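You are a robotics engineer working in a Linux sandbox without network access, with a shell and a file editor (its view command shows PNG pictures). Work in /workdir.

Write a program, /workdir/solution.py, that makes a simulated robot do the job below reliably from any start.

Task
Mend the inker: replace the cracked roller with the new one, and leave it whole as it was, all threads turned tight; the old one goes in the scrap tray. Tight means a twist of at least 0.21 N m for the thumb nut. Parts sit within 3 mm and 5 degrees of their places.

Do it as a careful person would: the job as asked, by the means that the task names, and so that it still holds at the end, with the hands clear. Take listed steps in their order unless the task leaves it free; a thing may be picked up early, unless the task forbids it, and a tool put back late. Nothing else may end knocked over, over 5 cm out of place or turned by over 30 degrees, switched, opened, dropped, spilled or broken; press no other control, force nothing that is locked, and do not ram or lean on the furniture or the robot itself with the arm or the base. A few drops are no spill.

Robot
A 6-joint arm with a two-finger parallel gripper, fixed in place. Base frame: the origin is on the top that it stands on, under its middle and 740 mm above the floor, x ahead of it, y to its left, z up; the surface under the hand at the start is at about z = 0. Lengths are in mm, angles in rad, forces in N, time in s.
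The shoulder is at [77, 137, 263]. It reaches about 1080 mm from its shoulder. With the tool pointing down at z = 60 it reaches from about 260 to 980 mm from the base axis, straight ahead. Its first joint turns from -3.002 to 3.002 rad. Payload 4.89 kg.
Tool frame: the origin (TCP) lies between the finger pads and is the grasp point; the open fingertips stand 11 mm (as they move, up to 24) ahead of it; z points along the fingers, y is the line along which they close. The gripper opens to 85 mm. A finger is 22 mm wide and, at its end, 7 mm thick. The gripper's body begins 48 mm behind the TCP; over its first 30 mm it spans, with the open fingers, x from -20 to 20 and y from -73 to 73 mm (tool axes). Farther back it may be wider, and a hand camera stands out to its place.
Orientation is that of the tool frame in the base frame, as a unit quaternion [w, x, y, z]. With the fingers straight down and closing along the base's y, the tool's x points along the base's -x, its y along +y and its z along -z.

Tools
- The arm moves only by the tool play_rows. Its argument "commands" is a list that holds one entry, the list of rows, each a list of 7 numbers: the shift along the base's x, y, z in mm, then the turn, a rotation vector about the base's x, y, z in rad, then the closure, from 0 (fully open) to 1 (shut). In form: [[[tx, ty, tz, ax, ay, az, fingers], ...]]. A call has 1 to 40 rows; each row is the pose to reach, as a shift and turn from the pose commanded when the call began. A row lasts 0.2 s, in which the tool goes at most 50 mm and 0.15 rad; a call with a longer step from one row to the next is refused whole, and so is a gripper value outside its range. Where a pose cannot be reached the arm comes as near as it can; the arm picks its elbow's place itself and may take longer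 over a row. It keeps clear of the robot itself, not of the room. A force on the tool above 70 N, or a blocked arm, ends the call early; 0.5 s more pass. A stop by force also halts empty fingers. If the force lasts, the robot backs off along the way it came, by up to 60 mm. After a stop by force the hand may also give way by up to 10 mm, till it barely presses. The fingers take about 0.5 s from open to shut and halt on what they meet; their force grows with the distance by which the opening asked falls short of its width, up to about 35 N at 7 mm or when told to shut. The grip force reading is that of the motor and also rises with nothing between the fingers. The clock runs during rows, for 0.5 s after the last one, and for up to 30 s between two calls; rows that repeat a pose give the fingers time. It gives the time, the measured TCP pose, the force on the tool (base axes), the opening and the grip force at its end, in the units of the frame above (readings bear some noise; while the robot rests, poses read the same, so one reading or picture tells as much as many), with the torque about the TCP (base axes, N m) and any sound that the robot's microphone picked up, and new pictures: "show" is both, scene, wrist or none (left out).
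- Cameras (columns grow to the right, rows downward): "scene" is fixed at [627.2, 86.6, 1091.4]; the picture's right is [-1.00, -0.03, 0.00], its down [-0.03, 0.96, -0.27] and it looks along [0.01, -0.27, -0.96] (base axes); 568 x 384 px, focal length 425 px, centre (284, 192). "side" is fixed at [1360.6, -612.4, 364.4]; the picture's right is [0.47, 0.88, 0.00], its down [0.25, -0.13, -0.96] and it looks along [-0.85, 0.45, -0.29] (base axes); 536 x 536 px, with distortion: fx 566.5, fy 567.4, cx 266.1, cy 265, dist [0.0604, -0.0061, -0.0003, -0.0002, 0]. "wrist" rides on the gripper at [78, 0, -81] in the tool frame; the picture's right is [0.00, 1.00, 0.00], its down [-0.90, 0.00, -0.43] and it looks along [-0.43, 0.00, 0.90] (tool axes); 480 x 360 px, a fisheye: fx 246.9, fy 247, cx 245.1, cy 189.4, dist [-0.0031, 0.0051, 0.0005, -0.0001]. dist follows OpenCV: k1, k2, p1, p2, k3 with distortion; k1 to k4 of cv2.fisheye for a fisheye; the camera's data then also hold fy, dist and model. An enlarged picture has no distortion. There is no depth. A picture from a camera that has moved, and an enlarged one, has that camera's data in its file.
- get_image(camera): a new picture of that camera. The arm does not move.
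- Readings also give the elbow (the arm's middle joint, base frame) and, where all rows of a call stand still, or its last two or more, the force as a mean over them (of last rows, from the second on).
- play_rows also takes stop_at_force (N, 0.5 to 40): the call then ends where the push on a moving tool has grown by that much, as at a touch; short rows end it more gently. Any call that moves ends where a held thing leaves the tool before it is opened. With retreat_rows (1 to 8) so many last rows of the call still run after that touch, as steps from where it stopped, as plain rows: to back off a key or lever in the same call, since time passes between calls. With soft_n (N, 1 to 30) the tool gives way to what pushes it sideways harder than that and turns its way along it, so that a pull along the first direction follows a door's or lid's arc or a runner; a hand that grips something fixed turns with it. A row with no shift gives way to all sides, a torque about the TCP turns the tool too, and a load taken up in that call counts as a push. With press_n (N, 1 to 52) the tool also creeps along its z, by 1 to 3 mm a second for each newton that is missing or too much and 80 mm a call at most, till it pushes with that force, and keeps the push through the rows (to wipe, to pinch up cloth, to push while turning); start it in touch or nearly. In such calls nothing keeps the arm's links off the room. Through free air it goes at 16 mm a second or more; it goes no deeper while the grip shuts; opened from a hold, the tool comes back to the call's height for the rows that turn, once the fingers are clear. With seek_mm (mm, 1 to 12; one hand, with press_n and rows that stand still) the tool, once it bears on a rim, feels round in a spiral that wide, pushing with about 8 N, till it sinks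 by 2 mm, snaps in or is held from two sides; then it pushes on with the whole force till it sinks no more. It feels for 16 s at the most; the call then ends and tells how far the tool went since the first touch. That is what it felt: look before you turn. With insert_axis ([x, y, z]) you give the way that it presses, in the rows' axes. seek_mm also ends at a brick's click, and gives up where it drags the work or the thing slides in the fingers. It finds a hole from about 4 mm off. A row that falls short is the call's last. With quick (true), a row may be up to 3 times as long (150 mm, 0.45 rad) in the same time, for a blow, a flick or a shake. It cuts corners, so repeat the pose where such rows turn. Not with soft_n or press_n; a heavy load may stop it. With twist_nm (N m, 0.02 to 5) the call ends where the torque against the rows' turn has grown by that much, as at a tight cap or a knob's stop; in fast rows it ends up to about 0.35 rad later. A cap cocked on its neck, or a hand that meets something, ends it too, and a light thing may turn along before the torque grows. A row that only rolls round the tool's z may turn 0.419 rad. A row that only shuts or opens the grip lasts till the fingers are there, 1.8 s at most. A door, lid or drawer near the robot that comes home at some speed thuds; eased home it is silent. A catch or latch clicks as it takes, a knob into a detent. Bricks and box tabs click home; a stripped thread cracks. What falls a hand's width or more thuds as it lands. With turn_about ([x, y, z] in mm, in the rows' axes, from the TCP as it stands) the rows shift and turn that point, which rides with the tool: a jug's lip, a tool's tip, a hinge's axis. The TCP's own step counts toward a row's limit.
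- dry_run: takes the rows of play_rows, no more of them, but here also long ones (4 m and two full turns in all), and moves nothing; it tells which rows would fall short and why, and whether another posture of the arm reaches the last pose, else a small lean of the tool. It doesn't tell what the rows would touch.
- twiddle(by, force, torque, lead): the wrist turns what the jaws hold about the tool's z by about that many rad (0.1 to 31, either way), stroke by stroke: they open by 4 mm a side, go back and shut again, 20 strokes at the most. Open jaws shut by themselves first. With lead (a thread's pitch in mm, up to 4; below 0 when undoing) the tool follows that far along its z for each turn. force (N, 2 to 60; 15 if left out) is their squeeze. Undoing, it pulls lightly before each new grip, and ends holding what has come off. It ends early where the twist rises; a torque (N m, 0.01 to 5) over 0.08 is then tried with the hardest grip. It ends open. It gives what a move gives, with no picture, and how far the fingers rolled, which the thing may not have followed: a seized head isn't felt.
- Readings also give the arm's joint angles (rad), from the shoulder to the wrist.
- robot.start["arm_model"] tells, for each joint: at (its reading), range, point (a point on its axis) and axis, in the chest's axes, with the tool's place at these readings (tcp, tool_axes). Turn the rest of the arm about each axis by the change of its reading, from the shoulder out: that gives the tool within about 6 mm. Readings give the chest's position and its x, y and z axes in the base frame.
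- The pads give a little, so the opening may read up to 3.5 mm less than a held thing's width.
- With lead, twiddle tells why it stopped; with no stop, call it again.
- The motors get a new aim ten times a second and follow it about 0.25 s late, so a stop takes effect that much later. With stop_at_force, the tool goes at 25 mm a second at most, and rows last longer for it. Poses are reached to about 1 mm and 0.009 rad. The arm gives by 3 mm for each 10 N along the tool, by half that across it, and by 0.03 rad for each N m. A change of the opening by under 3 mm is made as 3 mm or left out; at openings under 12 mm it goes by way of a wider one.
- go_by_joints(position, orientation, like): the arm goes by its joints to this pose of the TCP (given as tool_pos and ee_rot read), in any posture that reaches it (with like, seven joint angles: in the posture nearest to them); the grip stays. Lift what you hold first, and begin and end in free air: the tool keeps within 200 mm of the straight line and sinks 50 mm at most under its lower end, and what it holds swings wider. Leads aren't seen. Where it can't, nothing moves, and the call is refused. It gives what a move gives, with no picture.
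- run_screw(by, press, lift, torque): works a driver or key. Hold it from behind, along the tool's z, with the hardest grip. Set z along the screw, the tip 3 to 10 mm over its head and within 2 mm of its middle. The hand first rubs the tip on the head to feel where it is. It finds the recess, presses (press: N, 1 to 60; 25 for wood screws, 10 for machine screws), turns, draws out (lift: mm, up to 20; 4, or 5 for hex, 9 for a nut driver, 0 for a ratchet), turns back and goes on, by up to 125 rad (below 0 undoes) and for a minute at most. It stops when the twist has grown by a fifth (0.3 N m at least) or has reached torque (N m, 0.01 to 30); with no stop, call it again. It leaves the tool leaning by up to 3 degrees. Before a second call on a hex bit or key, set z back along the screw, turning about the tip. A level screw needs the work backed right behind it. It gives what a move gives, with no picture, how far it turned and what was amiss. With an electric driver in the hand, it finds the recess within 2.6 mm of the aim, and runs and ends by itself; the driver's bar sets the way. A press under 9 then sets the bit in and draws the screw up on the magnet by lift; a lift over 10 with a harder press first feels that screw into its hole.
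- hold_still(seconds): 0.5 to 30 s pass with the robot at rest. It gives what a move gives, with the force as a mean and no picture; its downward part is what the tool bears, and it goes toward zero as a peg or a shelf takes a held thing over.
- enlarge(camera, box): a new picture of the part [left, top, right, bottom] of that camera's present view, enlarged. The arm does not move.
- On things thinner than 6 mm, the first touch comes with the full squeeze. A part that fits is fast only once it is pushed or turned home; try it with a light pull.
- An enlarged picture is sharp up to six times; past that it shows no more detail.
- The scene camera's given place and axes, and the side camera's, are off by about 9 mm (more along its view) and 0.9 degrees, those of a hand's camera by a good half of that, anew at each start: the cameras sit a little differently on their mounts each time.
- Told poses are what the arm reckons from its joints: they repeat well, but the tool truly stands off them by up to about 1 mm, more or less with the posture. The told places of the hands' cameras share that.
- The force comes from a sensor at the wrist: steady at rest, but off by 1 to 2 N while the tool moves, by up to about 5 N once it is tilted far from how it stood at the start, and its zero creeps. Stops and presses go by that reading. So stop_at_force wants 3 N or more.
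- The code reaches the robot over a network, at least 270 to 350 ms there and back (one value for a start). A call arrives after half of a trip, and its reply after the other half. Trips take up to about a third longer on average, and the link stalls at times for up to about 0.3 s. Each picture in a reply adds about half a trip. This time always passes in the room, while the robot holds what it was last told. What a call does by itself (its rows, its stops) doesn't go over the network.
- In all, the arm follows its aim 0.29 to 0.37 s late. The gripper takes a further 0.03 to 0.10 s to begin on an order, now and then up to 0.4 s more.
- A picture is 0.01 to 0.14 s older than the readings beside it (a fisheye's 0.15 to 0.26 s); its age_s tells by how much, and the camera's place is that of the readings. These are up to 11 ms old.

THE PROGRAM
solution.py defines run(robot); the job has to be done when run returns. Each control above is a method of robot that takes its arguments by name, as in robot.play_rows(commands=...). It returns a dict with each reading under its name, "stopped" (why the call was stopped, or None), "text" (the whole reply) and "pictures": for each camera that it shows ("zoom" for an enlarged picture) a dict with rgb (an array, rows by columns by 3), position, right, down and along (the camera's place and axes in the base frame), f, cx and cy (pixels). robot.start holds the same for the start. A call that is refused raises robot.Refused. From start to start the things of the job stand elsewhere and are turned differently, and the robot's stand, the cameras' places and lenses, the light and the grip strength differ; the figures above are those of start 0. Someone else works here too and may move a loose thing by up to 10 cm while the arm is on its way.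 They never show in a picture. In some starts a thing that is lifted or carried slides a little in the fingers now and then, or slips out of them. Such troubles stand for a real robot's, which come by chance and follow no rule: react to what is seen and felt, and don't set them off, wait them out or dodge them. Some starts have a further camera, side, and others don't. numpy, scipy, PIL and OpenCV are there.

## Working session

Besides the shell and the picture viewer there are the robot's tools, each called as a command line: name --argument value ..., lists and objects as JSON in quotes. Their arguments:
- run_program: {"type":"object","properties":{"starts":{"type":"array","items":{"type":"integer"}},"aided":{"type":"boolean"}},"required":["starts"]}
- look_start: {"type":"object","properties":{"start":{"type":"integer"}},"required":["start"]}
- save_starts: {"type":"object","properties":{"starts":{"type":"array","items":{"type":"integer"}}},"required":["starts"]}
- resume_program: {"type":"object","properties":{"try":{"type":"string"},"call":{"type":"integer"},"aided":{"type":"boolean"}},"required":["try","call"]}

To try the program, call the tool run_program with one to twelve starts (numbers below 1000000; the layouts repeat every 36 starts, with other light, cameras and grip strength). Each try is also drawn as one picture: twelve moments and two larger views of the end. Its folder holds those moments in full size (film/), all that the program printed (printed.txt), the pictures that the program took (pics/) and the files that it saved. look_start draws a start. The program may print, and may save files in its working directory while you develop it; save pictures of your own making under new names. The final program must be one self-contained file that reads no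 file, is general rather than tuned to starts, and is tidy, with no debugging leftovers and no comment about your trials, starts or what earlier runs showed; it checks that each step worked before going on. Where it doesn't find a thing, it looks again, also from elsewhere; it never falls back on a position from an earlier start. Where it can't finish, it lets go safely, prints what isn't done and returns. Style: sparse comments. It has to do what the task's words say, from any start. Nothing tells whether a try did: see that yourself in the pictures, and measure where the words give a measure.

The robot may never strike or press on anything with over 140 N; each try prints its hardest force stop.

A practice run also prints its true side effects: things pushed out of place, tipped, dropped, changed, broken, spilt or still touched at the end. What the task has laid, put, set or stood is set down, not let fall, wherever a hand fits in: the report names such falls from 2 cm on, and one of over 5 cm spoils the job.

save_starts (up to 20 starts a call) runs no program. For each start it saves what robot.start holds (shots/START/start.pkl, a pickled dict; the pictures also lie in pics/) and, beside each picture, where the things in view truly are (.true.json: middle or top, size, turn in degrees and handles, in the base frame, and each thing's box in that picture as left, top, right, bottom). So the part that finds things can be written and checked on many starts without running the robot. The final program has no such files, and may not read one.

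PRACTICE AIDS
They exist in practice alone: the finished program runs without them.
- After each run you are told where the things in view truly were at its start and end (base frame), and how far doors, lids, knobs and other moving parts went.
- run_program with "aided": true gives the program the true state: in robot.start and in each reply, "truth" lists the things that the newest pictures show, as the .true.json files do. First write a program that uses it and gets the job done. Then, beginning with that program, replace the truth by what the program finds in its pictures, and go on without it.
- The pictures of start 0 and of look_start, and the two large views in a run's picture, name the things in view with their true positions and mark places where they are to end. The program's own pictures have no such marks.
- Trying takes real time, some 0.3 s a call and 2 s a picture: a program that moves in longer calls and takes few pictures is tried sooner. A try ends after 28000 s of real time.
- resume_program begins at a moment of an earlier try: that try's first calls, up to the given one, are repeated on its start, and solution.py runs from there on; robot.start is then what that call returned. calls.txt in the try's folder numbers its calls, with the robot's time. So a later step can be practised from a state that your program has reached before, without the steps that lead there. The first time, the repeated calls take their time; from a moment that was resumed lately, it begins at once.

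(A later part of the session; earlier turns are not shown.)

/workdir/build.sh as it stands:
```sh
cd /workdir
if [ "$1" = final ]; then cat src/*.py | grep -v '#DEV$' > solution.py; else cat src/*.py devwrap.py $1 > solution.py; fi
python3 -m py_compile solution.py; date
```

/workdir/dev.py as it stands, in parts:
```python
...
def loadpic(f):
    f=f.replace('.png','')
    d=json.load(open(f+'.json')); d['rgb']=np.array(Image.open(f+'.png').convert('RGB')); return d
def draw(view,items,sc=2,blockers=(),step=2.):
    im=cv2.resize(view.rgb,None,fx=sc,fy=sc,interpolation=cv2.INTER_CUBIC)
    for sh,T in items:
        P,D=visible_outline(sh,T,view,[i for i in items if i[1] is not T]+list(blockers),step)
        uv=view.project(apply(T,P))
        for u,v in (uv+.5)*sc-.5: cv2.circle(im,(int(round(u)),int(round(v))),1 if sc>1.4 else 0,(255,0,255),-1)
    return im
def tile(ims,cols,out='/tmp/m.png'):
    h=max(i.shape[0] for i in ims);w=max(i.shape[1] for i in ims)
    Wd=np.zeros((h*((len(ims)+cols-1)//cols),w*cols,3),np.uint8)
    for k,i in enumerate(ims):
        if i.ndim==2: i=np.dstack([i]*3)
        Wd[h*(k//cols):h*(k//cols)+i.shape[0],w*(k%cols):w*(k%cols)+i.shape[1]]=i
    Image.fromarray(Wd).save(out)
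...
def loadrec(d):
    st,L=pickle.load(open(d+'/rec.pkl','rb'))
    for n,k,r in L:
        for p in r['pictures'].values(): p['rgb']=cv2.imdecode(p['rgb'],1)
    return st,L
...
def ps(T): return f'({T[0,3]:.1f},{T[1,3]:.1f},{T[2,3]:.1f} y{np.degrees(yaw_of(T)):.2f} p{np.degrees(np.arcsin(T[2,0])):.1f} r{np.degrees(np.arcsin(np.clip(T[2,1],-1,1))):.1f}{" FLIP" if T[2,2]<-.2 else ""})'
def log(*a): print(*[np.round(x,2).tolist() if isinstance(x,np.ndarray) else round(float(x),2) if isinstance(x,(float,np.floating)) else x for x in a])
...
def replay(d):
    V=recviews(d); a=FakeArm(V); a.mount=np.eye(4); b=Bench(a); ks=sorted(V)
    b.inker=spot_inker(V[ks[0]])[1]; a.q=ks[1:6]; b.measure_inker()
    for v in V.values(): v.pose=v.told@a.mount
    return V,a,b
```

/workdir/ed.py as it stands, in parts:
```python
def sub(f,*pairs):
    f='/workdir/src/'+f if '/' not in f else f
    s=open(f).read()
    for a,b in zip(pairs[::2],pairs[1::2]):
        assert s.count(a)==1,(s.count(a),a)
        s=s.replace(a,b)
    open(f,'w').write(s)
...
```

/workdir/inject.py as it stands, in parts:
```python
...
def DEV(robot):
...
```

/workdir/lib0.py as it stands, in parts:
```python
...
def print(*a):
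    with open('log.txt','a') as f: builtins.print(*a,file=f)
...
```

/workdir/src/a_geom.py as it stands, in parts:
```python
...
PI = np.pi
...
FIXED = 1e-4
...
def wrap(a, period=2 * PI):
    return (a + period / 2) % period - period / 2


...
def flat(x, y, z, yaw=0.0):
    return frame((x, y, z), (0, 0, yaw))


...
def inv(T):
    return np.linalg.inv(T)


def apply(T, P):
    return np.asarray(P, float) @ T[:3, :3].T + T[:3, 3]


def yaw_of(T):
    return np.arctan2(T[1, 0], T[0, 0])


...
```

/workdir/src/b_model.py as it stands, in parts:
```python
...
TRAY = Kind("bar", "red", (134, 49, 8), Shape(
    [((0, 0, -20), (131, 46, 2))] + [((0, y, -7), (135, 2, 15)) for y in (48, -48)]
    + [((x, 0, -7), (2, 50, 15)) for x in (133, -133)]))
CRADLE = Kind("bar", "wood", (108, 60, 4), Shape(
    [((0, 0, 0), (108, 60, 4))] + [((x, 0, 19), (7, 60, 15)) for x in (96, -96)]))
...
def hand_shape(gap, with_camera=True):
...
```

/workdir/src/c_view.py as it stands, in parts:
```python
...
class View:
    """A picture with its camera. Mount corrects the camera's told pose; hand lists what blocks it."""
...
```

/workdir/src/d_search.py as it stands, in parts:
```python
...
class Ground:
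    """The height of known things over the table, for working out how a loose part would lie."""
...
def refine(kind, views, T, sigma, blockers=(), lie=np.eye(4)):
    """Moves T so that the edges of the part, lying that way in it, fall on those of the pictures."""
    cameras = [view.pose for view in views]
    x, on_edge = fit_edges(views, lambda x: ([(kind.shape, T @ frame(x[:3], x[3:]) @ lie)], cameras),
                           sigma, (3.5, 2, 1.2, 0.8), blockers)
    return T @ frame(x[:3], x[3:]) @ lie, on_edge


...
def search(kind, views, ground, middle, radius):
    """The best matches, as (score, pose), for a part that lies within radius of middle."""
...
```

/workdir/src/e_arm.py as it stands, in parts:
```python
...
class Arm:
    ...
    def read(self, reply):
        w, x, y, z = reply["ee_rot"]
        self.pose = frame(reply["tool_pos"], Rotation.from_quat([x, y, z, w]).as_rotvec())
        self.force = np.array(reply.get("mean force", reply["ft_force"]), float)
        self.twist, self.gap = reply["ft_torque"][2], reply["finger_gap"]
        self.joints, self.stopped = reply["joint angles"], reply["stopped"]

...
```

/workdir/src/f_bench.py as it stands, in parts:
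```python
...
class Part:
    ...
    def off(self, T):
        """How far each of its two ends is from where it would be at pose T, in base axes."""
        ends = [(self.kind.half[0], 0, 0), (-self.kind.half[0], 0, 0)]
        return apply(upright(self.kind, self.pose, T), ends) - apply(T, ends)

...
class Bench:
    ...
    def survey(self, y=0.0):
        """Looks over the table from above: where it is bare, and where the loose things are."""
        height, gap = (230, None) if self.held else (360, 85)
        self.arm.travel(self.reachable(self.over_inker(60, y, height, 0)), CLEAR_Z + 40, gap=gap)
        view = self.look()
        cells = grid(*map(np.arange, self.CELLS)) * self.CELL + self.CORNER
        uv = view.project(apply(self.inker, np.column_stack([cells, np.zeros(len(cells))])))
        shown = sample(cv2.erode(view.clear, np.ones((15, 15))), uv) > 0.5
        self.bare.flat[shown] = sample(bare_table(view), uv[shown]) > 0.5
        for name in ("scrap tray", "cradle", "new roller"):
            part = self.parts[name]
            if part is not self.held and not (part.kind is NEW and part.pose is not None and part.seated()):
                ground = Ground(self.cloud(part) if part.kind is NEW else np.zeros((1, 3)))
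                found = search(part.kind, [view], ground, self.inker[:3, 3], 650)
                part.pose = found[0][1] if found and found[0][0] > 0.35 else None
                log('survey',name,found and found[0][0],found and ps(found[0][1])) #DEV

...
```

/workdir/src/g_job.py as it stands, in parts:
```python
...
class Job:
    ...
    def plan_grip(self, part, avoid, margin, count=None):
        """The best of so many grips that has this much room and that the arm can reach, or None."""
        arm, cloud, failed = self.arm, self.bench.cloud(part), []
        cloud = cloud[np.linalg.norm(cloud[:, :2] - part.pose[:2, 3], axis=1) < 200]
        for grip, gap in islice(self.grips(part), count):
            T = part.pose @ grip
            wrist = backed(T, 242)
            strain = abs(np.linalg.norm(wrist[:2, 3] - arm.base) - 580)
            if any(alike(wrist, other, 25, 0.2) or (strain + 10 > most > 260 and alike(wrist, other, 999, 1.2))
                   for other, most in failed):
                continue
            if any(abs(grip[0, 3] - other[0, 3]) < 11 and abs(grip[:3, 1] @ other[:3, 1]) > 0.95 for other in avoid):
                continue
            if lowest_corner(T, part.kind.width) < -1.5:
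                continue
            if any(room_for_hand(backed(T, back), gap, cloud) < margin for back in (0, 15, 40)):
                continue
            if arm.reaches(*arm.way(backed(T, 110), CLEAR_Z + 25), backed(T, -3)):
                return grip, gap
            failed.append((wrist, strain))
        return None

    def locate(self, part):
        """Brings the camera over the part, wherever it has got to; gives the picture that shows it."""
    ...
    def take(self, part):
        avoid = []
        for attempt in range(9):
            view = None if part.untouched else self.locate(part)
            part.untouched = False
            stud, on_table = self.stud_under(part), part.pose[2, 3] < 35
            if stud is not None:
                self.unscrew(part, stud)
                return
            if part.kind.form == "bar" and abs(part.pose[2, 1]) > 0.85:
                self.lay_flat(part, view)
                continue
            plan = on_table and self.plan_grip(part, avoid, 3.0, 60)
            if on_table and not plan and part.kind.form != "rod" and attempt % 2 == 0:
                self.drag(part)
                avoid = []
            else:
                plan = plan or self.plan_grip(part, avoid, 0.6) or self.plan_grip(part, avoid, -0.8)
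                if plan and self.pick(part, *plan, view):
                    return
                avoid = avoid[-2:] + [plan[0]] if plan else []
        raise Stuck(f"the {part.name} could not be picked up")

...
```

```bash
cd /workdir && grep -E 'calib|survey' runs/032_start1010/log.txt; grep -A25 '== new roller' runs/032_start1010/log.txt | cut -c1-200; cat > /tmp/t.py <<'E'
exec(open('/workdir/dev.py').read())
V,a,b=replay('runs/032_start1010')
st,L=loadrec('runs/032_start1010')
class R: start=st
arm=Arm(R)
ims=[]
for n in (272,303,305,307):
    v=View(loadpic(f'runs/031_start1010/pics/{n}_wrist'),a.mount); v.tool=v.told@inv(arm.camera); v.hand=[(hand_shape(85,False),v.tool)]
    f=search(CRADLE,[v],Ground(np.zeros((1,3))),b.inker[:3,3],650)
    print(n,[(round(s,2),ps(T)) for s,T in f[:3]])
    ims.append(draw(v,[(CRADLE.shape,f[0][1])],3)[100:700,:900])
tile(ims,2)
pickle.dump((a.mount,b.inker,arm.camera),open('/tmp/c.pkl','wb'))
E
python3 /tmp/t.py
```

```text
[13] calib 0 0.75 (438.6,-154.8,0.0 y44.9 p0.0 r0.0) (4.0,-4.7,-4.9 y-0.5 p0.2 r-0.0)
[15] survey scrap tray 0.8 (623.9,-410.0,22.0 y134.8 p0.0 r0.0)
[15] survey cradle 0.56 (230.2,126.0,4.0 y118.5 p0.0 r0.0)
[15] survey new roller 0.67 (254.6,97.6,27.0 y37.7 p0.0 r0.0)
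[141] survey scrap tray 0.78 (624.6,-410.6,22.0 y134.7 p0.0 r0.0)
[141] survey cradle 0.55 (224.9,137.2,4.0 y118.8 p0.0 r0.0)
[141] survey new roller 0.66 (253.4,96.5,27.0 y37.4 p0.0 r0.0)
[212] survey scrap tray 0.8 (623.9,-410.1,22.0 y134.8 p0.0 r0.0)
[212] survey cradle 0.56 (231.2,126.1,4.0 y118.4 p0.0 r0.0)
[212] survey new roller 0.69 (254.0,96.4,27.0 y37.5 p0.0 r0.0)
[230] survey scrap tray 0.78 (624.6,-410.6,22.0 y134.8 p0.0 r0.0)
[230] survey cradle 0.56 (231.2,125.6,4.0 y118.4 p0.0 r0.0)
[230] survey new roller 0.68 (255.0,98.0,27.0 y37.4 p0.0 r0.0)
[550] survey scrap tray 0.78 (624.0,-410.7,22.0 y134.9 p0.0 r0.0)
[550] survey cradle 0.72 (231.0,126.1,4.0 y118.4 p0.0 r0.0)
[230] == new roller insert
[231]   ! dry_run would fall short: row 11, 12 (row 11: the arm would meet the robot's body; short by 9.0 mm and 0.0 rad; no clear posture reaches the last pose from here; it does with the tool turned
[232]   ! dry_run would fall short: row 23, 24 (row 23: the arm would meet the robot's body; short by 10.0 mm and 0.07 rad; no clear posture reaches the last pose from here; it does with the tool turn
[233]   ! dry_run would fall short: row 11, 12 (row 11: the arm would meet the robot's body; short by 9.0 mm and 0.017 rad; no clear posture reaches the last pose from here; it does with the tool turn
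[235] sight new roller 1.77 (253.2,97.8,26.0 y38.1 p-0.2 r0.0) ERR [-1.8, 0.8, -1.0] t0
[236]   ! dry_run would fall short: row 5, 6, 7, 8, 9 (row 5: the arm would meet the robot's body; short by 6.0 mm and 0.0 rad; another posture of the arm reaches the last pose)
[237]   ! dry_run would fall short: row 24, 25, 26, 27, 28 (row 24: the arm would meet the robot's body; short by 7.0 mm and 0.175 rad; another posture of the arm reaches the last pose)
[238]   ! dry_run would fall short: row 7, 8, 9 (row 7: the arm would meet the robot's body; short by 15.0 mm and 0.0 rad; another posture of the arm reaches the last pose)
[239]   ! dry_run would fall short: row 7, 8 (row 7: the arm would meet the robot's body; short by 6.0 mm and 0.0 rad; no clear posture reaches the last pose from here; it does with the tool turned by
[240]   ! dry_run would fall short: row 27, 28, 29 (row 27: the arm would meet the robot's body; short by 16.0 mm and 0.0 rad; another posture of the arm reaches the last pose)
[241]   ! dry_run would fall short: row 28, 29 (row 28: the arm would meet the robot's body; short by 6.0 mm and 0.0 rad; no clear posture reaches the last pose from here; it does with the tool turned
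[242]   ! dry_run every row is in reach
[242] plan new roller (4.9,0.0,13.1 y-0.0 p-20.6 r0.0 FLIP) 52.0
[245] sight new roller 1.74 (253.8,97.9,26.7 y38.0 p-0.1 r0.0) ERR [-1.2, 0.9, -0.3] t0
[248] closed 0.0 37.8 [-1.67, 2.0, 1.75] (257.7,101.0,39.1 y38.0 p-20.7 r-0.1 FLIP)
[250] grip new roller 1.26 (-0.5,0.3,-12.4 y0.1 p20.3 r-0.0) ERR [-0.7, 1.3, -0.6] t0
[251]   ! dry_run every row is in reach
[251] park new roller (184.0,-250.0,19.0 y90.0 p0.0 r0.0)
[253] grip new roller 1.21 (-0.5,0.2,-12.5 y0.1 p20.3 r-0.0) ERR [0.3, -0.2, 0.1] t1
[259] sight new roller 1.69 (746.1,-202.0,17.8 y134.8 p-0.3 r-0.1) ERR [0.1, 0.0, -1.2] t0
[259]   level 1.65 (745.8,-201.6,19.0 y134.8 p0.0 r0.0) ERR [-0.2, 0.4, -0.0] t0
[259] == new roller insert
[260]   ! dry_run every row is in reach
[262] sight new roller 1.76 (745.6,-201.7,17.9 y134.7 p-0.8 r-0.0) ERR [-0.4, 0.3, -1.1] t0
[262]   level 1.79 (745.5,-201.5,19.0 y134.7 p-0.0 r0.0) ERR [-0.5, 0.5, -0.0] t0
[263]   ! dry_run every row is in reach
[263] plan new roller (0.0,0.0,14.0 y0.0 p0.0 r0.0 FLIP) 52.0
[266] sight new roller 1.78 (745.6,-201.7,18.2 y134.7 p-0.6 r0.0) ERR [-0.4, 0.3, -0.8] t0
[266]   level 1.78 (745.5,-201.6,19.0 y134.7 p-0.0 r0.0) ERR [-0.5, 0.4, -0.0] t0
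[269] closed 0.0 37.8 [-0.36, 0.68, 0.77] (745.3,-201.4,31.8 y134.8 p-0.0 r-0.1 FLIP)
[271] grip new roller 1.2 (-0.1,0.1,-12.9 y-0.1 p0.0 r-0.0) ERR [0.0, 0.9, 0.0] t0
[273] grip new roller 1.23 (-0.1,0.2,-12.6 y-0.1 p0.1 r0.0) ERR [-0.0, 0.9, -0.0] t0
[275] grip new roller 1.2 (-0.1,0.2,-12.5 y-0.1 p-0.0 r-0.0) ERR [0.1, 0.8, 0.5] t0
[278] grip new roller 1.21 (-0.2,0.1,-12.6 y-0.1 p-0.1 r-0.0) ERR [-0.0, 0.2, 0.3] t0
[278] insert new roller 0 left 0.34 spare 0 [[-0.1, -0.3, 0.0], [-0.3, -0.5, 0.5]] [-0.1, 0.4, -3.6]
[282] sight new roller 1.82 (459.4,-134.6,41.1 y134.8 p-0.7 r0.2) ERR [0.4, 0.4, -0.9] t0
[282] == copper rider insert
[283]   ! dry_run every row is in reach
[285] sight copper rider 1.78 (715.4,-274.8,13.6 y134.8 p-0.7 r-0.0) ERR [0.4, 0.2, -1.4] t0
[285]   level 1.76 (715.3,-274.7,14.8 y134.8 p-0.0 r-0.0) ERR [0.3, 0.3, -0.2] t0
[286]   ! dry_run every row is in reach
[286] plan copper rider (0.0,0.0,19.1 y0.0 p0.0 r0.0 FLIP) 43.6
[289] sight copper rider 1.79 (715.2,-274.8,13.9 y134.8 p-0.6 r0.0) ERR [0.2, 0.2, -1.1] t0
[289]   level 1.76 (715.1,-274.7,14.8 y134.8 p-0.0 r0.0) ERR [0.1, 0.3, -0.2] t0
[292] closed 0.0 29.4 [-0.46, 0.26, 0.74] (715.1,-274.5,33.1 y134.9 p-0.1 r-0.1 FLIP)
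[294] grip copper rider 1.26 (-0.0,0.2,-18.5 y0.0 p-0.3 r0.0) ERR [-0.6, 0.2, 0.4] t0
[296] grip copper rider 1.3 (3.5,0.2,-17.5 y-0.2 p0.3 r0.0) ERR [-0.1, 0.7, 1.0] t0
calib 0 0.75 (438.6,-154.8,0.0 y44.92 p0.0 r0.0) (4.0,-4.7,-4.9 y-0.51 p0.2 r-0.0)
272 [(np.float64(0.56), '(230.8,125.3,4.0 y118.24 p0.0 r0.0)'), (np.float64(0.55), '(224.4,138.1,4.0 y117.36 p0.0 r0.0)'), (np.float64(0.55), '(224.3,138.1,4.0 y117.35 p0.0 r0.0)')]
303 [(np.float64(0.71), '(219.5,145.9,4.0 y118.32 p0.0 r0.0)'), (np.float64(0.71), '(219.2,146.1,4.0 y118.15 p0.0 r0.0)'), (np.float64(0.71), '(219.0,145.7,4.0 y118.29 p0.0 r0.0)')]
305 [(np.float64(0.74), '(215.6,153.4,4.0 y118.00 p0.0 r0.0)'), (np.float64(0.74), '(215.7,152.8,4.0 y117.74 p0.0 r0.0)'), (np.float64(0.74), '(215.7,153.3,4.0 y117.93 p0.0 r0.0)')]
307 [(np.float64(0.76), '(228.0,127.2,4.0 y117.38 p0.0 r0.0)'), (np.float64(0.76), '(227.5,127.8,4.0 y117.46 p0.0 r0.0)'), (np.float64(0.7), '(222.9,140.2,4.0 y118.88 p0.0 r0.0)')]
```

View /tmp/m.png

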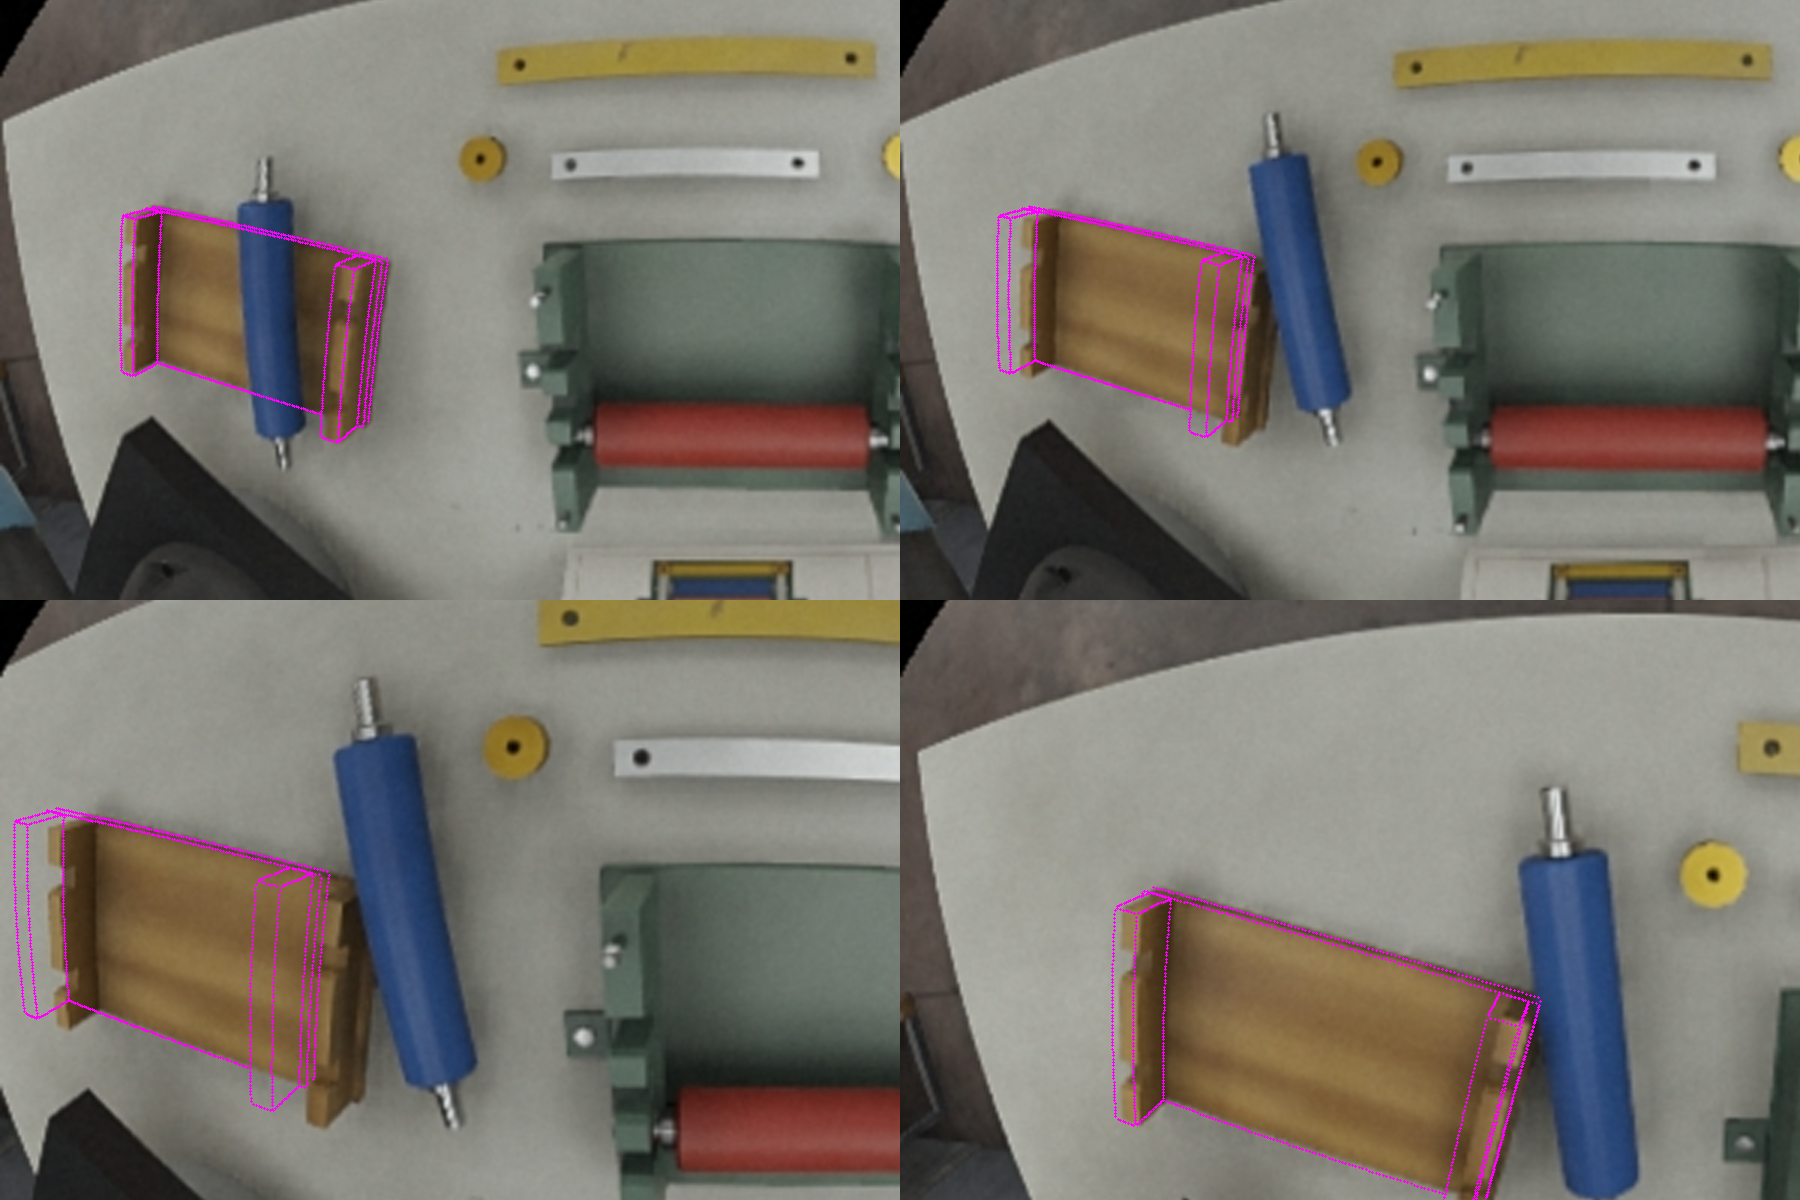

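```bash
cd /workdir && nproc && cat > /tmp/t.py <<'E'
exec(open('/workdir/dev.py').read())
from multiprocessing import Pool
import io,contextlib,time
def f(d):
    with contextlib.redirect_stdout(io.StringIO()): V,a,b=replay(d)
    out=[]
    tr={}
    for k,v in V.items():
        for t in v.truth:
            if t['name'] in('roller cradle','scrap tray') and 'centre' in t: tr[t['name']]=t
    ks=[int(l.split(']')[0][1:]) for l in open(d+'/log.txt') if 'survey cradle' in l]
    for k in (ks[0],ks[-2],ks[-1]):
        v=V[k]
        for name,kind in (('roller cradle',CRADLE),('scrap tray',TRAY)):
            fo=search(kind,[v],Ground(np.zeros((1,3))),b.inker[:3,3],650)
            v.maps={}
            out.append((d,k,name,v,fo[:3],tr.get(name),b.inker))
    return out
ds=sorted(glob.glob('runs/02[56]_*')+glob.glob('runs/03[02]_*'))
ds=[d for d in ds if 'survey' in open(d+'/log.txt').read()]
with Pool(4) as P: R=sum(P.map(f,ds),[])
pickle.dump(R,open('/tmp/cr.pkl','wb'))
for d,k,name,v,fo,t,I in R:
    if name[0]=='r': print(d[5:],k,round(fo[0][0],2) if fo else None, t and fo and (apply(inv(flat(*t['centre'],np.radians(t['yaw']))),fo[0][1][:3,3])[:2].round(0),round(np.degrees(wrap(yaw_of(fo[0][1])-np.radians(t['yaw']),PI)))), t and t.get('size'))
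E
time python3 /tmp/t.py
```

```text
2
025_start58 15 0.69 (array([8., 0.]), 1) [216.0, 120.0, 38.0]
025_start58 277 0.68 (array([8., 1.]), 1) [216.0, 120.0, 38.0]
025_start58 531 0.68 (array([ 8., -0.]), 2) [216.0, 120.0, 38.0]
025_start60 15 0.69 (array([3., 0.]), 1) [216.0, 120.0, 38.0]
025_start60 341 0.7 (array([8., 1.]), 1) [216.0, 120.0, 38.0]
025_start60 533 0.7 (array([ 0., -1.]), 0) [216.0, 120.0, 38.0]
025_start61 15 0.62 (array([16.,  0.]), 0) [216.0, 120.0, 38.0]
025_start61 231 0.62 (array([9., 1.]), 1) [216.0, 120.0, 38.0]
025_start61 503 0.72 (array([16., -0.]), 0) [216.0, 120.0, 38.0]
025_start62 15 0.86 (array([ 4., -1.]), -1) [216.0, 120.0, 38.0]
025_start62 233 0.86 (array([ 6., -0.]), -1) [216.0, 120.0, 38.0]
025_start62 491 0.86 (array([ 5., -1.]), 0) [216.0, 120.0, 38.0]
025_start63 15 0.67 (array([ 6., -1.]), -1) [216.0, 120.0, 38.0]
025_start63 229 0.66 (array([ 5., -0.]), -1) [216.0, 120.0, 38.0]
025_start63 523 0.7 (array([ 5., -1.]), 0) [216.0, 120.0, 38.0]
025_start64 15 0.7 (array([14.,  1.]), 0) [216.0, 120.0, 38.0]
025_start64 369 0.7 (array([12.,  1.]), 0) [216.0, 120.0, 38.0]
025_start64 520 0.7 (array([13.,  1.]), 0) [216.0, 120.0, 38.0]
025_start65 15 0.38 (array([-50.,  -1.]), 0) [216.0, 120.0, 38.0]
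025_start65 369 0.44 (array([ 1., -1.]), 0) [216.0, 120.0, 38.0]
025_start65 552 0.45 (array([ 0., -1.]), 0) [216.0, 120.0, 38.0]
025_start66 15 0.65 (array([3., 0.]), 1) [216.0, 120.0, 38.0]
025_start66 300 0.71 (array([18.,  0.]), 1) [216.0, 120.0, 38.0]
025_start66 549 0.71 (array([18., -0.]), 0) [216.0, 120.0, 38.0]
025_start67 15 0.72 (array([7., 1.]), 1) [216.0, 120.0, 38.0]
025_start67 230 0.74 (array([8., 1.]), 1) [216.0, 120.0, 38.0]
025_start67 490 0.7 (array([0., 1.]), 0) [216.0, 120.0, 38.0]
025_start68 16 0.72 (array([6., 1.]), 3) [216.0, 120.0, 38.0]
025_start68 232 0.73 (array([1., 0.]), 2) [216.0, 120.0, 38.0]
025_start68 493 0.74 (array([ 8., -0.]), 1) [216.0, 120.0, 38.0]
025_start69 15 0.77 (array([5., 2.]), 2) [216.0, 120.0, 38.0]
025_start69 231 0.75 (array([6., 2.]), 3) [216.0, 120.0, 38.0]
025_start69 495 0.76 (array([-1.,  1.]), 2) [216.0, 120.0, 38.0]
026_start70 15 0.69 (array([-2.,  1.]), 2) [216.0, 120.0, 38.0]
026_start70 327 0.77 (array([5., 2.]), 3) [216.0, 120.0, 38.0]
026_start70 599 0.76 (array([5., 2.]), 3) [216.0, 120.0, 38.0]
026_start71 15 0.76 (array([16.,  0.]), 1) [216.0, 120.0, 38.0]
026_start71 229 0.76 (array([ 5., -1.]), 1) [216.0, 120.0, 38.0]
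026_start71 523 0.85 (array([ 5., -0.]), 1) [216.0, 120.0, 38.0]
026_start73 15 0.7 (array([5., 1.]), 1) [216.0, 120.0, 38.0]
026_start73 231 0.7 (array([5., 0.]), 1) [216.0, 120.0, 38.0]
026_start73 513 0.78 (array([4., 0.]), 1) [216.0, 120.0, 38.0]
026_start74 15 0.56 (array([ 3., -0.]), 0) [216.0, 120.0, 38.0]
026_start74 229 0.56 (array([ 4., -0.]), 1) [216.0, 120.0, 38.0]
026_start74 537 0.72 (array([3., 1.]), 0) [216.0, 120.0, 38.0]
026_start75 15 0.65 (array([19., -2.]), 0) [216.0, 120.0, 38.0]
026_start75 229 0.64 (array([18., -1.]), 1) [216.0, 120.0, 38.0]
026_start75 501 0.72 (array([18., -2.]), 0) [216.0, 120.0, 38.0]
026_start76 15 0.78 (array([4., 2.]), 2) [216.0, 120.0, 38.0]
026_start76 231 0.79 (array([5., 3.]), 2) [216.0, 120.0, 38.0]
026_start76 492 0.81 (array([5., 3.]), 2) [216.0, 120.0, 38.0]
026_start77 15 0.71 (array([15.,  0.]), -1) [216.0, 120.0, 38.0]
026_start77 314 0.72 (array([19., -0.]), 1) [216.0, 120.0, 38.0]
026_start77 506 0.72 (array([19.,  0.]), 1) [216.0, 120.0, 38.0]
026_start78 15 0.83 (array([6., 1.]), 1) [216.0, 120.0, 38.0]
026_start78 231 0.81 (array([5., 1.]), 1) [216.0, 120.0, 38.0]
026_start78 515 0.84 (array([4., 0.]), 1) [216.0, 120.0, 38.0]
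026_start79 15 0.71 (array([2., 1.]), 0) [216.0, 120.0, 38.0]
026_start79 384 0.71 (array([1., 1.]), 0) [216.0, 120.0, 38.0]
026_start79 585 0.71 (array([-0.,  1.]), 0) [216.0, 120.0, 38.0]
026_start80 15 0.65 (array([2., 1.]), 0) [216.0, 120.0, 38.0]
026_start80 268 0.66 (array([2., 1.]), 0) [216.0, 120.0, 38.0]
026_start80 549 0.66 (array([4., 1.]), 0) [216.0, 120.0, 38.0]
026_start81 15 0.56 (array([ 6., -1.]), 4) [216.0, 120.0, 38.0]
026_start81 235 0.58 (array([ 7., -1.]), 0) [216.0, 120.0, 38.0]
026_start81 510 0.74 (array([5., 0.]), 0) [216.0, 120.0, 38.0]
030_start567 15 0.71 (array([ 5., -1.]), 0) [216.0, 120.0, 38.0]
030_start567 229 0.72 (array([ 6., -2.]), 0) [216.0, 120.0, 38.0]
030_start567 493 0.8 (array([ 4., -1.]), 0) [216.0, 120.0, 38.0]
030_start59 18 0.7 (array([ 4., -2.]), -1) [216.0, 120.0, 38.0]
030_start59 300 0.83 (array([4., 0.]), 1) [216.0, 120.0, 38.0]
030_start59 529 0.84 (array([ 6., -2.]), 0) [216.0, 120.0, 38.0]
030_start603 15 0.7 (array([ 5., -1.]), -1) [216.0, 120.0, 38.0]
030_start603 229 0.69 (array([ 5., -0.]), 0) [216.0, 120.0, 38.0]
030_start603 513 0.74 (array([ 5., -0.]), 0) [216.0, 120.0, 38.0]
032_start1010 15 0.56 (array([3., 0.]), 0) [216.0, 120.0, 38.0]
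032_start1010 230 0.56 (array([ 3., -1.]), 0) [216.0, 120.0, 38.0]
032_start1010 550 0.72 (array([ 3., -1.]), 0) [216.0, 120.0, 38.0]
real	1m53.966s
user	3m19.799s
sys	0m4.059s
```

```bash
cd /workdir && cat > /tmp/t2.py <<'E'
exec(open('/workdir/dev.py').read())
import time
R=pickle.load(open('/tmp/cr.pkl','rb'))
mount,inker,cam=pickle.load(open('/tmp/c.pkl','rb'))
t=[r[5] for r in R if r[0].endswith('1010') and r[2][0]=='r'][0]
for n in (303,305,307):
    v=View(loadpic(f'runs/031_start1010/pics/{n}_wrist'),mount); v.tool=v.told@inv(cam); v.hand=[(hand_shape(85,False),v.tool)]
    R.append(('runs/fail',n,'roller cradle',v,search(CRADLE,[v],Ground(np.zeros((1,3))),inker[:3,3],650),t,inker))
def err(T,t): return np.array([*apply(inv(flat(*t['centre'],np.radians(t['yaw']))),T[:3,3])[:2],np.degrees(wrap(yaw_of(T)-np.radians(t['yaw']),PI))])
E={'r':[],'s':[]}
t0=time.time()
for d,k,name,v,fo,t,I in R:
    kind=CRADLE if name[0]=='r' else TRAY
    fits=[refine(kind,[v],fo[0][1]@flat(x,0,0),(4,3,FIXED,FIXED,FIXED,0.03)) for x in range(-30,31,6)]
    T,e=max(fits,key=lambda f:f[1].mean())
    E[name[0]].append([*err(fo[0][1],t),*err(T,t)])
    if abs(err(T,t)).max()>4: print(d[5:],k,name,err(fo[0][1],t).round(),err(T,t).round(),[(round(err(T,t)[0]),round(float(e.mean()),2)) for T,e in fits])
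for k,e in E.items(): print(k,abs(np.array(e)).mean(0).round(1),abs(np.array(e)).max(0).round(1))
print((time.time()-t0)/len(R))
E
time python3 /tmp/t2.py
```

```text
025_start65 15 roller cradle [-50.  -1.   0.] [-19.  -1.   1.] [(-19, 0.35), (-19, 0.33), (-34, 0.33), (-34, 0.33), (-45, 0.32), (-46, 0.32), (-46, 0.34), (-65, 0.27), (-71, 0.27), (-74, 0.25), (-86, 0.26)]
r [7.8 0.8 0.9 0.8 0.8 0.3] [50.4  3.   4.5 19.1  2.8  0.6]
s [1.8 1.1 0.3 0.8 0.9 0.9] [3.6 2.6 1.1 3.8 2.7 1.4]
0.188089778588253
real	0m31.247s
user	0m31.196s
sys	0m0.260s
```

```bash
cd /workdir && cat inject.py inj.sh ed.py; cat > /tmp/e.py <<'E'
from ed import *
sub('f_bench.py','''                log('survey',name''','''                if part.kind is CRADLE and part.pose is not None:
                    fits = [refine(CRADLE, [view], part.pose @ flat(x, 0, 0), (4, 3, FIXED, FIXED, FIXED, 0.03))
                            for x in range(-54, 55, 6)]
                    part.pose = max(fits, key=lambda fit: fit[1].mean())[0]
                log('survey',name''')
sub('f_bench.py',"found and ps(found[0][1])) #DEV","part.pose is not None and ps(part.pose)) #DEV")
sub('g_job.py','''        avoid = []
        for attempt in range(9):
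            view = None if part.untouched else self.locate(part)
            part.untouched = False
''','''        avoid, before = [], None
        for attempt in range(12):
            view = None if part.untouched else self.locate(part)
            if avoid and abs(part.off(before)).max() > 10:
                avoid = []
            part.untouched, before = False, part.pose
''',"avoid = avoid[-2:] + [plan[0]] if plan else []","avoid = avoid + [plan[0]] if plan else []","abs(grip[0, 3] - other[0, 3]) < 11","abs(grip[0, 3] - other[0, 3]) < 15")
E
PYTHONPATH=. python3 /tmp/e.py
```

```text
_SLIP=dict(left=None,n=0,part=None)
_P,_MAX,_WHO=0.55,12,lambda part:part.kind.form!='rod'
def DEV(robot):
    rnd=np.random.default_rng(int(abs(robot.start['pictures']['scene']['position'][0])*100)+_SEED)
    hold,play,start=Job.hold,Arm.play,Job.start_thread
    def hold2(self,part):
        hold(self,part)
        _SLIP['left']=int(rnd.integers(9,34)) if rnd.random()<_P and _SLIP['n']<_MAX and _WHO(part) else None
        _SLIP['job']=self
    def play2(self,rows,**o):
        if self.holding and _SLIP['left'] is not None and 'press_n' not in o:
            if _SLIP['left']<=len(rows):
                rows=[list(r) for r in rows[:_SLIP['left']+2]]; c=closure(self.holding+5)
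                for r in rows[-2:]: r[6]=c
                _SLIP['left']=None; _SLIP['n']+=1; self.holding=None
                play(self,rows,**o); play(self,[[0]*6+[c]]*2)
                log('INJECT',ps(inv(_SLIP['job'].bench.inker)@self.pose))
                raise Lost()
            _SLIP['left']-=len(rows)
        elif 'press_n' in o: _SLIP['left']=None
        return play(self,rows,**o)
    Job.hold,Arm.play=hold2,play2
    _run(robot)
_SEED=1
for d in "$@"; do echo "## $d"; sh lg.sh $d 120 | awk '/==/{s=$3" "$4" "$5} /INJECT/{printf "%s %s %s; ",$1,s,$3}' | sed 's/\.[0-9]//g;s/first //g;s/second //g'; echo; sh sm.sh $d | grep -E 'drag|topple|missed|insert|tighten|start '; sh lg.sh $d 140 | grep -E 'its limit|out of reach' | grep -v dry_run; done
def sub(f,*pairs):
    f='/workdir/src/'+f if '/' not in f else f
    s=open(f).read()
    for a,b in zip(pairs[::2],pairs[1::2]):
        assert s.count(a)==1,(s.count(a),a)
        s=s.replace(a,b)
    open(f,'w').write(s)
def between(f,a,b,new):
    f='/workdir/src/'+f; s=open(f).read(); i=s.index(a); j=s.index(b,i) if b else len(s)
    open(f,'w').write(s[:i]+new+s[j:])
```

```bash
cd /workdir && sed -e "s/_P,_MAX,_WHO=.*/_P,_MAX,_WHO=1.0,5,lambda part:part.kind is NEW/" -e "s/integers(9,34)/integers(9,19)/" inject.py > inject2.py && sh build.sh inject2.py
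```

```text
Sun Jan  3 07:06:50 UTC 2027
```

run_program --starts '[1010,1011,1017,1019,1008,1009]' --aided true

```text
start 1010: the program ran to its end; ended at 1402 s after 718 calls; force stops 0; side effects: none; picture: runs/033_start1010/film.png
truly, at the start (base frame, mm): damper roller middle [418.0, -176.0, 42.0], turned 135.0 degrees; new roller middle [255.0, 97.0, 27.0], turned 38.0 degrees; copper rider middle [438.0, -156.0, 60.0], turned 135.0 degrees; keeper bar middle [506.0, -223.0, 78.0], turned 135.0 degrees; keeper bar middle [371.0, -88.0, 78.0], turned 135.0 degrees; finger guard middle [485.0, -109.0, 86.0], turned 135.0 degrees; thumb nut middle [553.0, -177.0, 95.0], turned 135.0 degrees; thumb nut middle [417.0, -41.0, 95.0], turned 135.0 degrees; cracked roller middle [459.0, -135.0, 42.0], turned 135.0 degrees; scrap tray inside top [622.0, -410.0, 4.0], turned 135.0 degrees; inker leaflet middle [349.0, -381.0, 133.0], turned 136.0 degrees
truly, at the end (base frame, mm): damper roller middle [418.0, -176.0, 42.0], turned 135.0 degrees; new roller middle [459.0, -134.0, 42.0], turned 135.0 degrees; copper rider middle [439.0, -156.0, 60.0], turned 135.0 degrees; keeper bar middle [507.0, -223.0, 78.0], turned 135.0 degrees; keeper bar middle [370.0, -87.0, 78.0], turned 135.0 degrees; finger guard middle [485.0, -109.0, 86.0], turned 135.0 degrees; thumb nut middle [553.0, -177.0, 95.0], turned -68.0 degrees; thumb nut middle [417.0, -41.0, 95.0], turned -64.0 degrees; cracked roller middle [625.0, -411.0, 23.0], turned 135.0 degrees; scrap tray inside top [622.0, -410.0, 4.0], turned 135.0 degrees; scrap tray middle [622.0, -410.0, 15.0], turned 135.0 degrees; inker leaflet middle [349.0, -381.0, 133.0], turned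 136.0 degrees; chemical bottle middle [552.0, -750.0, 107.0], turned 125.0 degrees
The inker is mended.

start 1011: the program ran to its end; ended at 1342 s after 678 calls; force stops 0; side effects: none; picture: runs/033_start1011/film.png
truly, at the start (base frame, mm): damper roller middle [418.0, -176.0, 42.0], turned 135.0 degrees; new roller middle [289.0, 139.0, 25.0], turned 49.0 degrees; copper rider middle [438.0, -156.0, 60.0], turned 135.0 degrees; keeper bar middle [506.0, -223.0, 78.0], turned 135.0 degrees; keeper bar middle [371.0, -88.0, 78.0], turned 135.0 degrees; finger guard middle [485.0, -109.0, 86.0], turned 135.0 degrees; thumb nut middle [553.0, -177.0, 95.0], turned 135.0 degrees; thumb nut middle [417.0, -41.0, 95.0], turned 135.0 degrees; cracked roller middle [459.0, -135.0, 42.0], turned 135.0 degrees; scrap tray inside top [622.0, -410.0, 4.0], turned 135.0 degrees; inker leaflet middle [307.0, -438.0, 133.0], turned 145.0 degrees; scrap tray middle [622.0, -410.0, 15.0], turned 135.0 degrees
truly, at the end (base frame, mm): damper roller middle [418.0, -176.0, 42.0], turned 135.0 degrees; new roller middle [459.0, -135.0, 42.0], turned 135.0 degrees; copper rider middle [439.0, -156.0, 60.0], turned 135.0 degrees; keeper bar middle [506.0, -223.0, 78.0], turned 135.0 degrees; keeper bar middle [371.0, -87.0, 78.0], turned 135.0 degrees; finger guard middle [485.0, -109.0, 86.0], turned 135.0 degrees; thumb nut middle [553.0, -177.0, 95.0], turned -68.0 degrees; thumb nut middle [417.0, -41.0, 95.0], turned -19.0 degrees; cracked roller middle [624.0, -412.0, 23.0], turned 135.0 degrees; scrap tray inside top [622.0, -410.0, 4.0], turned 135.0 degrees; scrap tray middle [622.0, -410.0, 15.0], turned 135.0 degrees; inker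 leaflet middle [307.0, -438.0, 133.0], turned 145.0 degrees; chemical bottle middle [552.0, -750.0, 107.0], turned 125.0 degrees
The inker is mended.

start 1017: the program ran to its end; ended at 1480 s after 715 calls; force stops 0; side effects: none; picture: runs/033_start1017/film.png
truly, at the start (base frame, mm): damper roller middle [453.0, -211.0, 42.0], turned 135.0 degrees; new roller middle [367.0, 8.0, 27.0], turned -159.0 degrees; copper rider middle [474.0, -191.0, 60.0], turned 135.0 degrees; keeper bar middle [542.0, -259.0, 78.0], turned 135.0 degrees; keeper bar middle [406.0, -123.0, 78.0], turned 135.0 degrees; finger guard middle [520.0, -144.0, 86.0], turned 135.0 degrees; thumb nut middle [588.0, -212.0, 95.0], turned 135.0 degrees; thumb nut middle [453.0, -76.0, 95.0], turned 135.0 degrees; cracked roller middle [494.0, -170.0, 42.0], turned 135.0 degrees; scrap tray inside top [658.0, -445.0, 4.0], turned 135.0 degrees; roller cradle middle [338.0, 57.0, 19.0], turned 112.0 degrees
truly, at the end (base frame, mm): damper roller middle [453.0, -211.0, 42.0], turned 135.0 degrees; new roller middle [495.0, -171.0, 42.0], turned -45.0 degrees; copper rider middle [474.0, -191.0, 60.0], turned 135.0 degrees; keeper bar middle [542.0, -259.0, 78.0], turned 135.0 degrees; keeper bar middle [406.0, -123.0, 78.0], turned 135.0 degrees; finger guard middle [521.0, -145.0, 86.0], turned 135.0 degrees; thumb nut middle [588.0, -212.0, 95.0], turned -74.0 degrees; thumb nut middle [453.0, -76.0, 95.0], turned -66.0 degrees; cracked roller middle [659.0, -446.0, 23.0], turned 135.0 degrees; scrap tray inside top [658.0, -446.0, 4.0], turned 135.0 degrees; scrap tray middle [658.0, -446.0, 15.0], turned 135.0 degrees; chemical bottle middle [587.0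, -785.0, 107.0], turned 125.0 degrees
The inker is mended.

start 1019: the program ran to its end; ended at 1284 s after 610 calls; force stops 0; side effects: none; picture: runs/033_start1019/film.png
truly, at the start (base frame, mm): damper roller middle [524.0, -141.0, 42.0], turned 135.0 degrees; new roller middle [396.0, 70.0, 26.0], turned 28.0 degrees; copper rider middle [544.0, -120.0, 60.0], turned 135.0 degrees; keeper bar middle [612.0, -188.0, 78.0], turned 135.0 degrees; keeper bar middle [477.0, -52.0, 78.0], turned 135.0 degrees; finger guard middle [591.0, -74.0, 86.0], turned 135.0 degrees; thumb nut middle [659.0, -141.0, 95.0], turned 135.0 degrees; thumb nut middle [523.0, -6.0, 95.0], turned 135.0 degrees; cracked roller middle [565.0, -100.0, 42.0], turned 135.0 degrees; scrap tray inside top [728.0, -375.0, 4.0], turned 135.0 degrees; inker leaflet middle [367.0, -353.0, 133.0], turned 132.0 degrees
truly, at the end (base frame, mm): damper roller middle [524.0, -141.0, 42.0], turned 135.0 degrees; new roller middle [565.0, -100.0, 42.0], turned 135.0 degrees; copper rider middle [545.0, -120.0, 60.0], turned 135.0 degrees; keeper bar middle [612.0, -188.0, 78.0], turned 135.0 degrees; keeper bar middle [476.0, -53.0, 78.0], turned 135.0 degrees; finger guard middle [592.0, -74.0, 86.0], turned 135.0 degrees; thumb nut middle [659.0, -141.0, 95.0], turned -68.0 degrees; thumb nut middle [523.0, -6.0, 95.0], turned -60.0 degrees; cracked roller middle [729.0, -374.0, 23.0], turned 135.0 degrees; scrap tray inside top [729.0, -375.0, 4.0], turned 135.0 degrees; scrap tray middle [729.0, -375.0, 15.0], turned 135.0 degrees; chemical bottle middle [658.0, -714.0, 107.0], turned 125.0 degrees; inker leaflet middle [367.0, -353.0, 133.0], turned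 132.0 degrees
The inker is mended.

start 1008: the program ran to its end; ended at 1296 s after 615 calls; force stops 0; side effects: none; picture: runs/033_start1008/film.png
truly, at the start (base frame, mm): damper roller middle [524.0, -211.0, 42.0], turned 135.0 degrees; new roller middle [343.0, 100.0, 24.0], turned 97.0 degrees; copper rider middle [544.0, -191.0, 60.0], turned 135.0 degrees; keeper bar middle [612.0, -259.0, 78.0], turned 135.0 degrees; keeper bar middle [477.0, -123.0, 78.0], turned 135.0 degrees; finger guard middle [591.0, -144.0, 86.0], turned 135.0 degrees; thumb nut middle [659.0, -212.0, 95.0], turned 135.0 degrees; thumb nut middle [523.0, -76.0, 95.0], turned 135.0 degrees; cracked roller middle [565.0, -170.0, 42.0], turned 135.0 degrees; scrap tray inside top [728.0, -445.0, 4.0], turned 135.0 degrees; inker leaflet middle [375.0, -477.0, 133.0], turned 137.0 degrees; roller cradle middle [339.0, -18.0, 19.0], turned 151.0 degrees
truly, at the end (base frame, mm): damper roller middle [524.0, -212.0, 42.0], turned 135.0 degrees; new roller middle [565.0, -170.0, 42.0], turned 135.0 degrees; copper rider middle [545.0, -192.0, 60.0], turned 135.0 degrees; keeper bar middle [612.0, -259.0, 78.0], turned 135.0 degrees; keeper bar middle [477.0, -123.0, 78.0], turned 135.0 degrees; finger guard middle [591.0, -145.0, 86.0], turned 135.0 degrees; thumb nut middle [659.0, -212.0, 95.0], turned -39.0 degrees; thumb nut middle [523.0, -76.0, 95.0], turned -71.0 degrees; cracked roller middle [730.0, -446.0, 23.0], turned 135.0 degrees; scrap tray inside top [728.0, -446.0, 4.0], turned 135.0 degrees; scrap tray middle [728.0, -446.0, 15.0], turned 135.0 degrees; chemical bottle middle [658.0, -785.0, 107.0], turned 125.0 degrees; inker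 leaflet middle [375.0, -477.0, 133.0], turned 137.0 degrees
The inker is mended.

start 1009: the program ran to its end; ended at 688 s after 327 calls; force stops 0; side effects: inker roller new on the floor; picture: runs/033_start1009/film.png
truly, at the start (base frame, mm): damper roller middle [524.0, -141.0, 42.0], turned 135.0 degrees; new roller middle [478.0, 174.0, 26.0], turned 0.0 degrees; copper rider middle [544.0, -120.0, 60.0], turned 135.0 degrees; keeper bar middle [612.0, -188.0, 78.0], turned 135.0 degrees; keeper bar middle [477.0, -52.0, 78.0], turned 135.0 degrees; finger guard middle [591.0, -74.0, 86.0], turned 135.0 degrees; thumb nut middle [659.0, -141.0, 95.0], turned 135.0 degrees; thumb nut middle [523.0, -6.0, 95.0], turned 135.0 degrees; cracked roller middle [565.0, -100.0, 42.0], turned 135.0 degrees; scrap tray inside top [728.0, -375.0, 4.0], turned 135.0 degrees; inker leaflet middle [335.0, -283.0, 133.0], turned 142.0 degrees
truly, at the end (base frame, mm): damper roller middle [524.0, -141.0, 42.0], turned 135.0 degrees; new roller middle [787.0, 380.0, -721.0], turned -143.0 degrees; copper rider middle [821.0, -239.0, 15.0], turned 135.0 degrees; keeper bar middle [760.0, -258.0, 4.0], turned -135.0 degrees; keeper bar middle [622.0, -29.0, 4.0], turned -135.0 degrees; finger guard middle [710.0, -26.0, 3.0], turned 135.0 degrees; thumb nut middle [719.0, -115.0, 7.0], turned 13.0 degrees; thumb nut middle [589.0, 52.0, 7.0], turned -87.0 degrees; cracked roller middle [730.0, -376.0, 23.0], turned 134.0 degrees; scrap tray inside top [729.0, -375.0, 4.0], turned 135.0 degrees; roller cradle middle [416.0, 150.0, 19.0], turned 111.0 degrees
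Stopped: the new roller was not found. Not done: fit the new roller; refit the copper rider; refit the second keeper bar; refit the first keeper bar; refit the finger guard; screw the second thumb nut tight; screw the first thumb nut tight; check the scrap tray.
```

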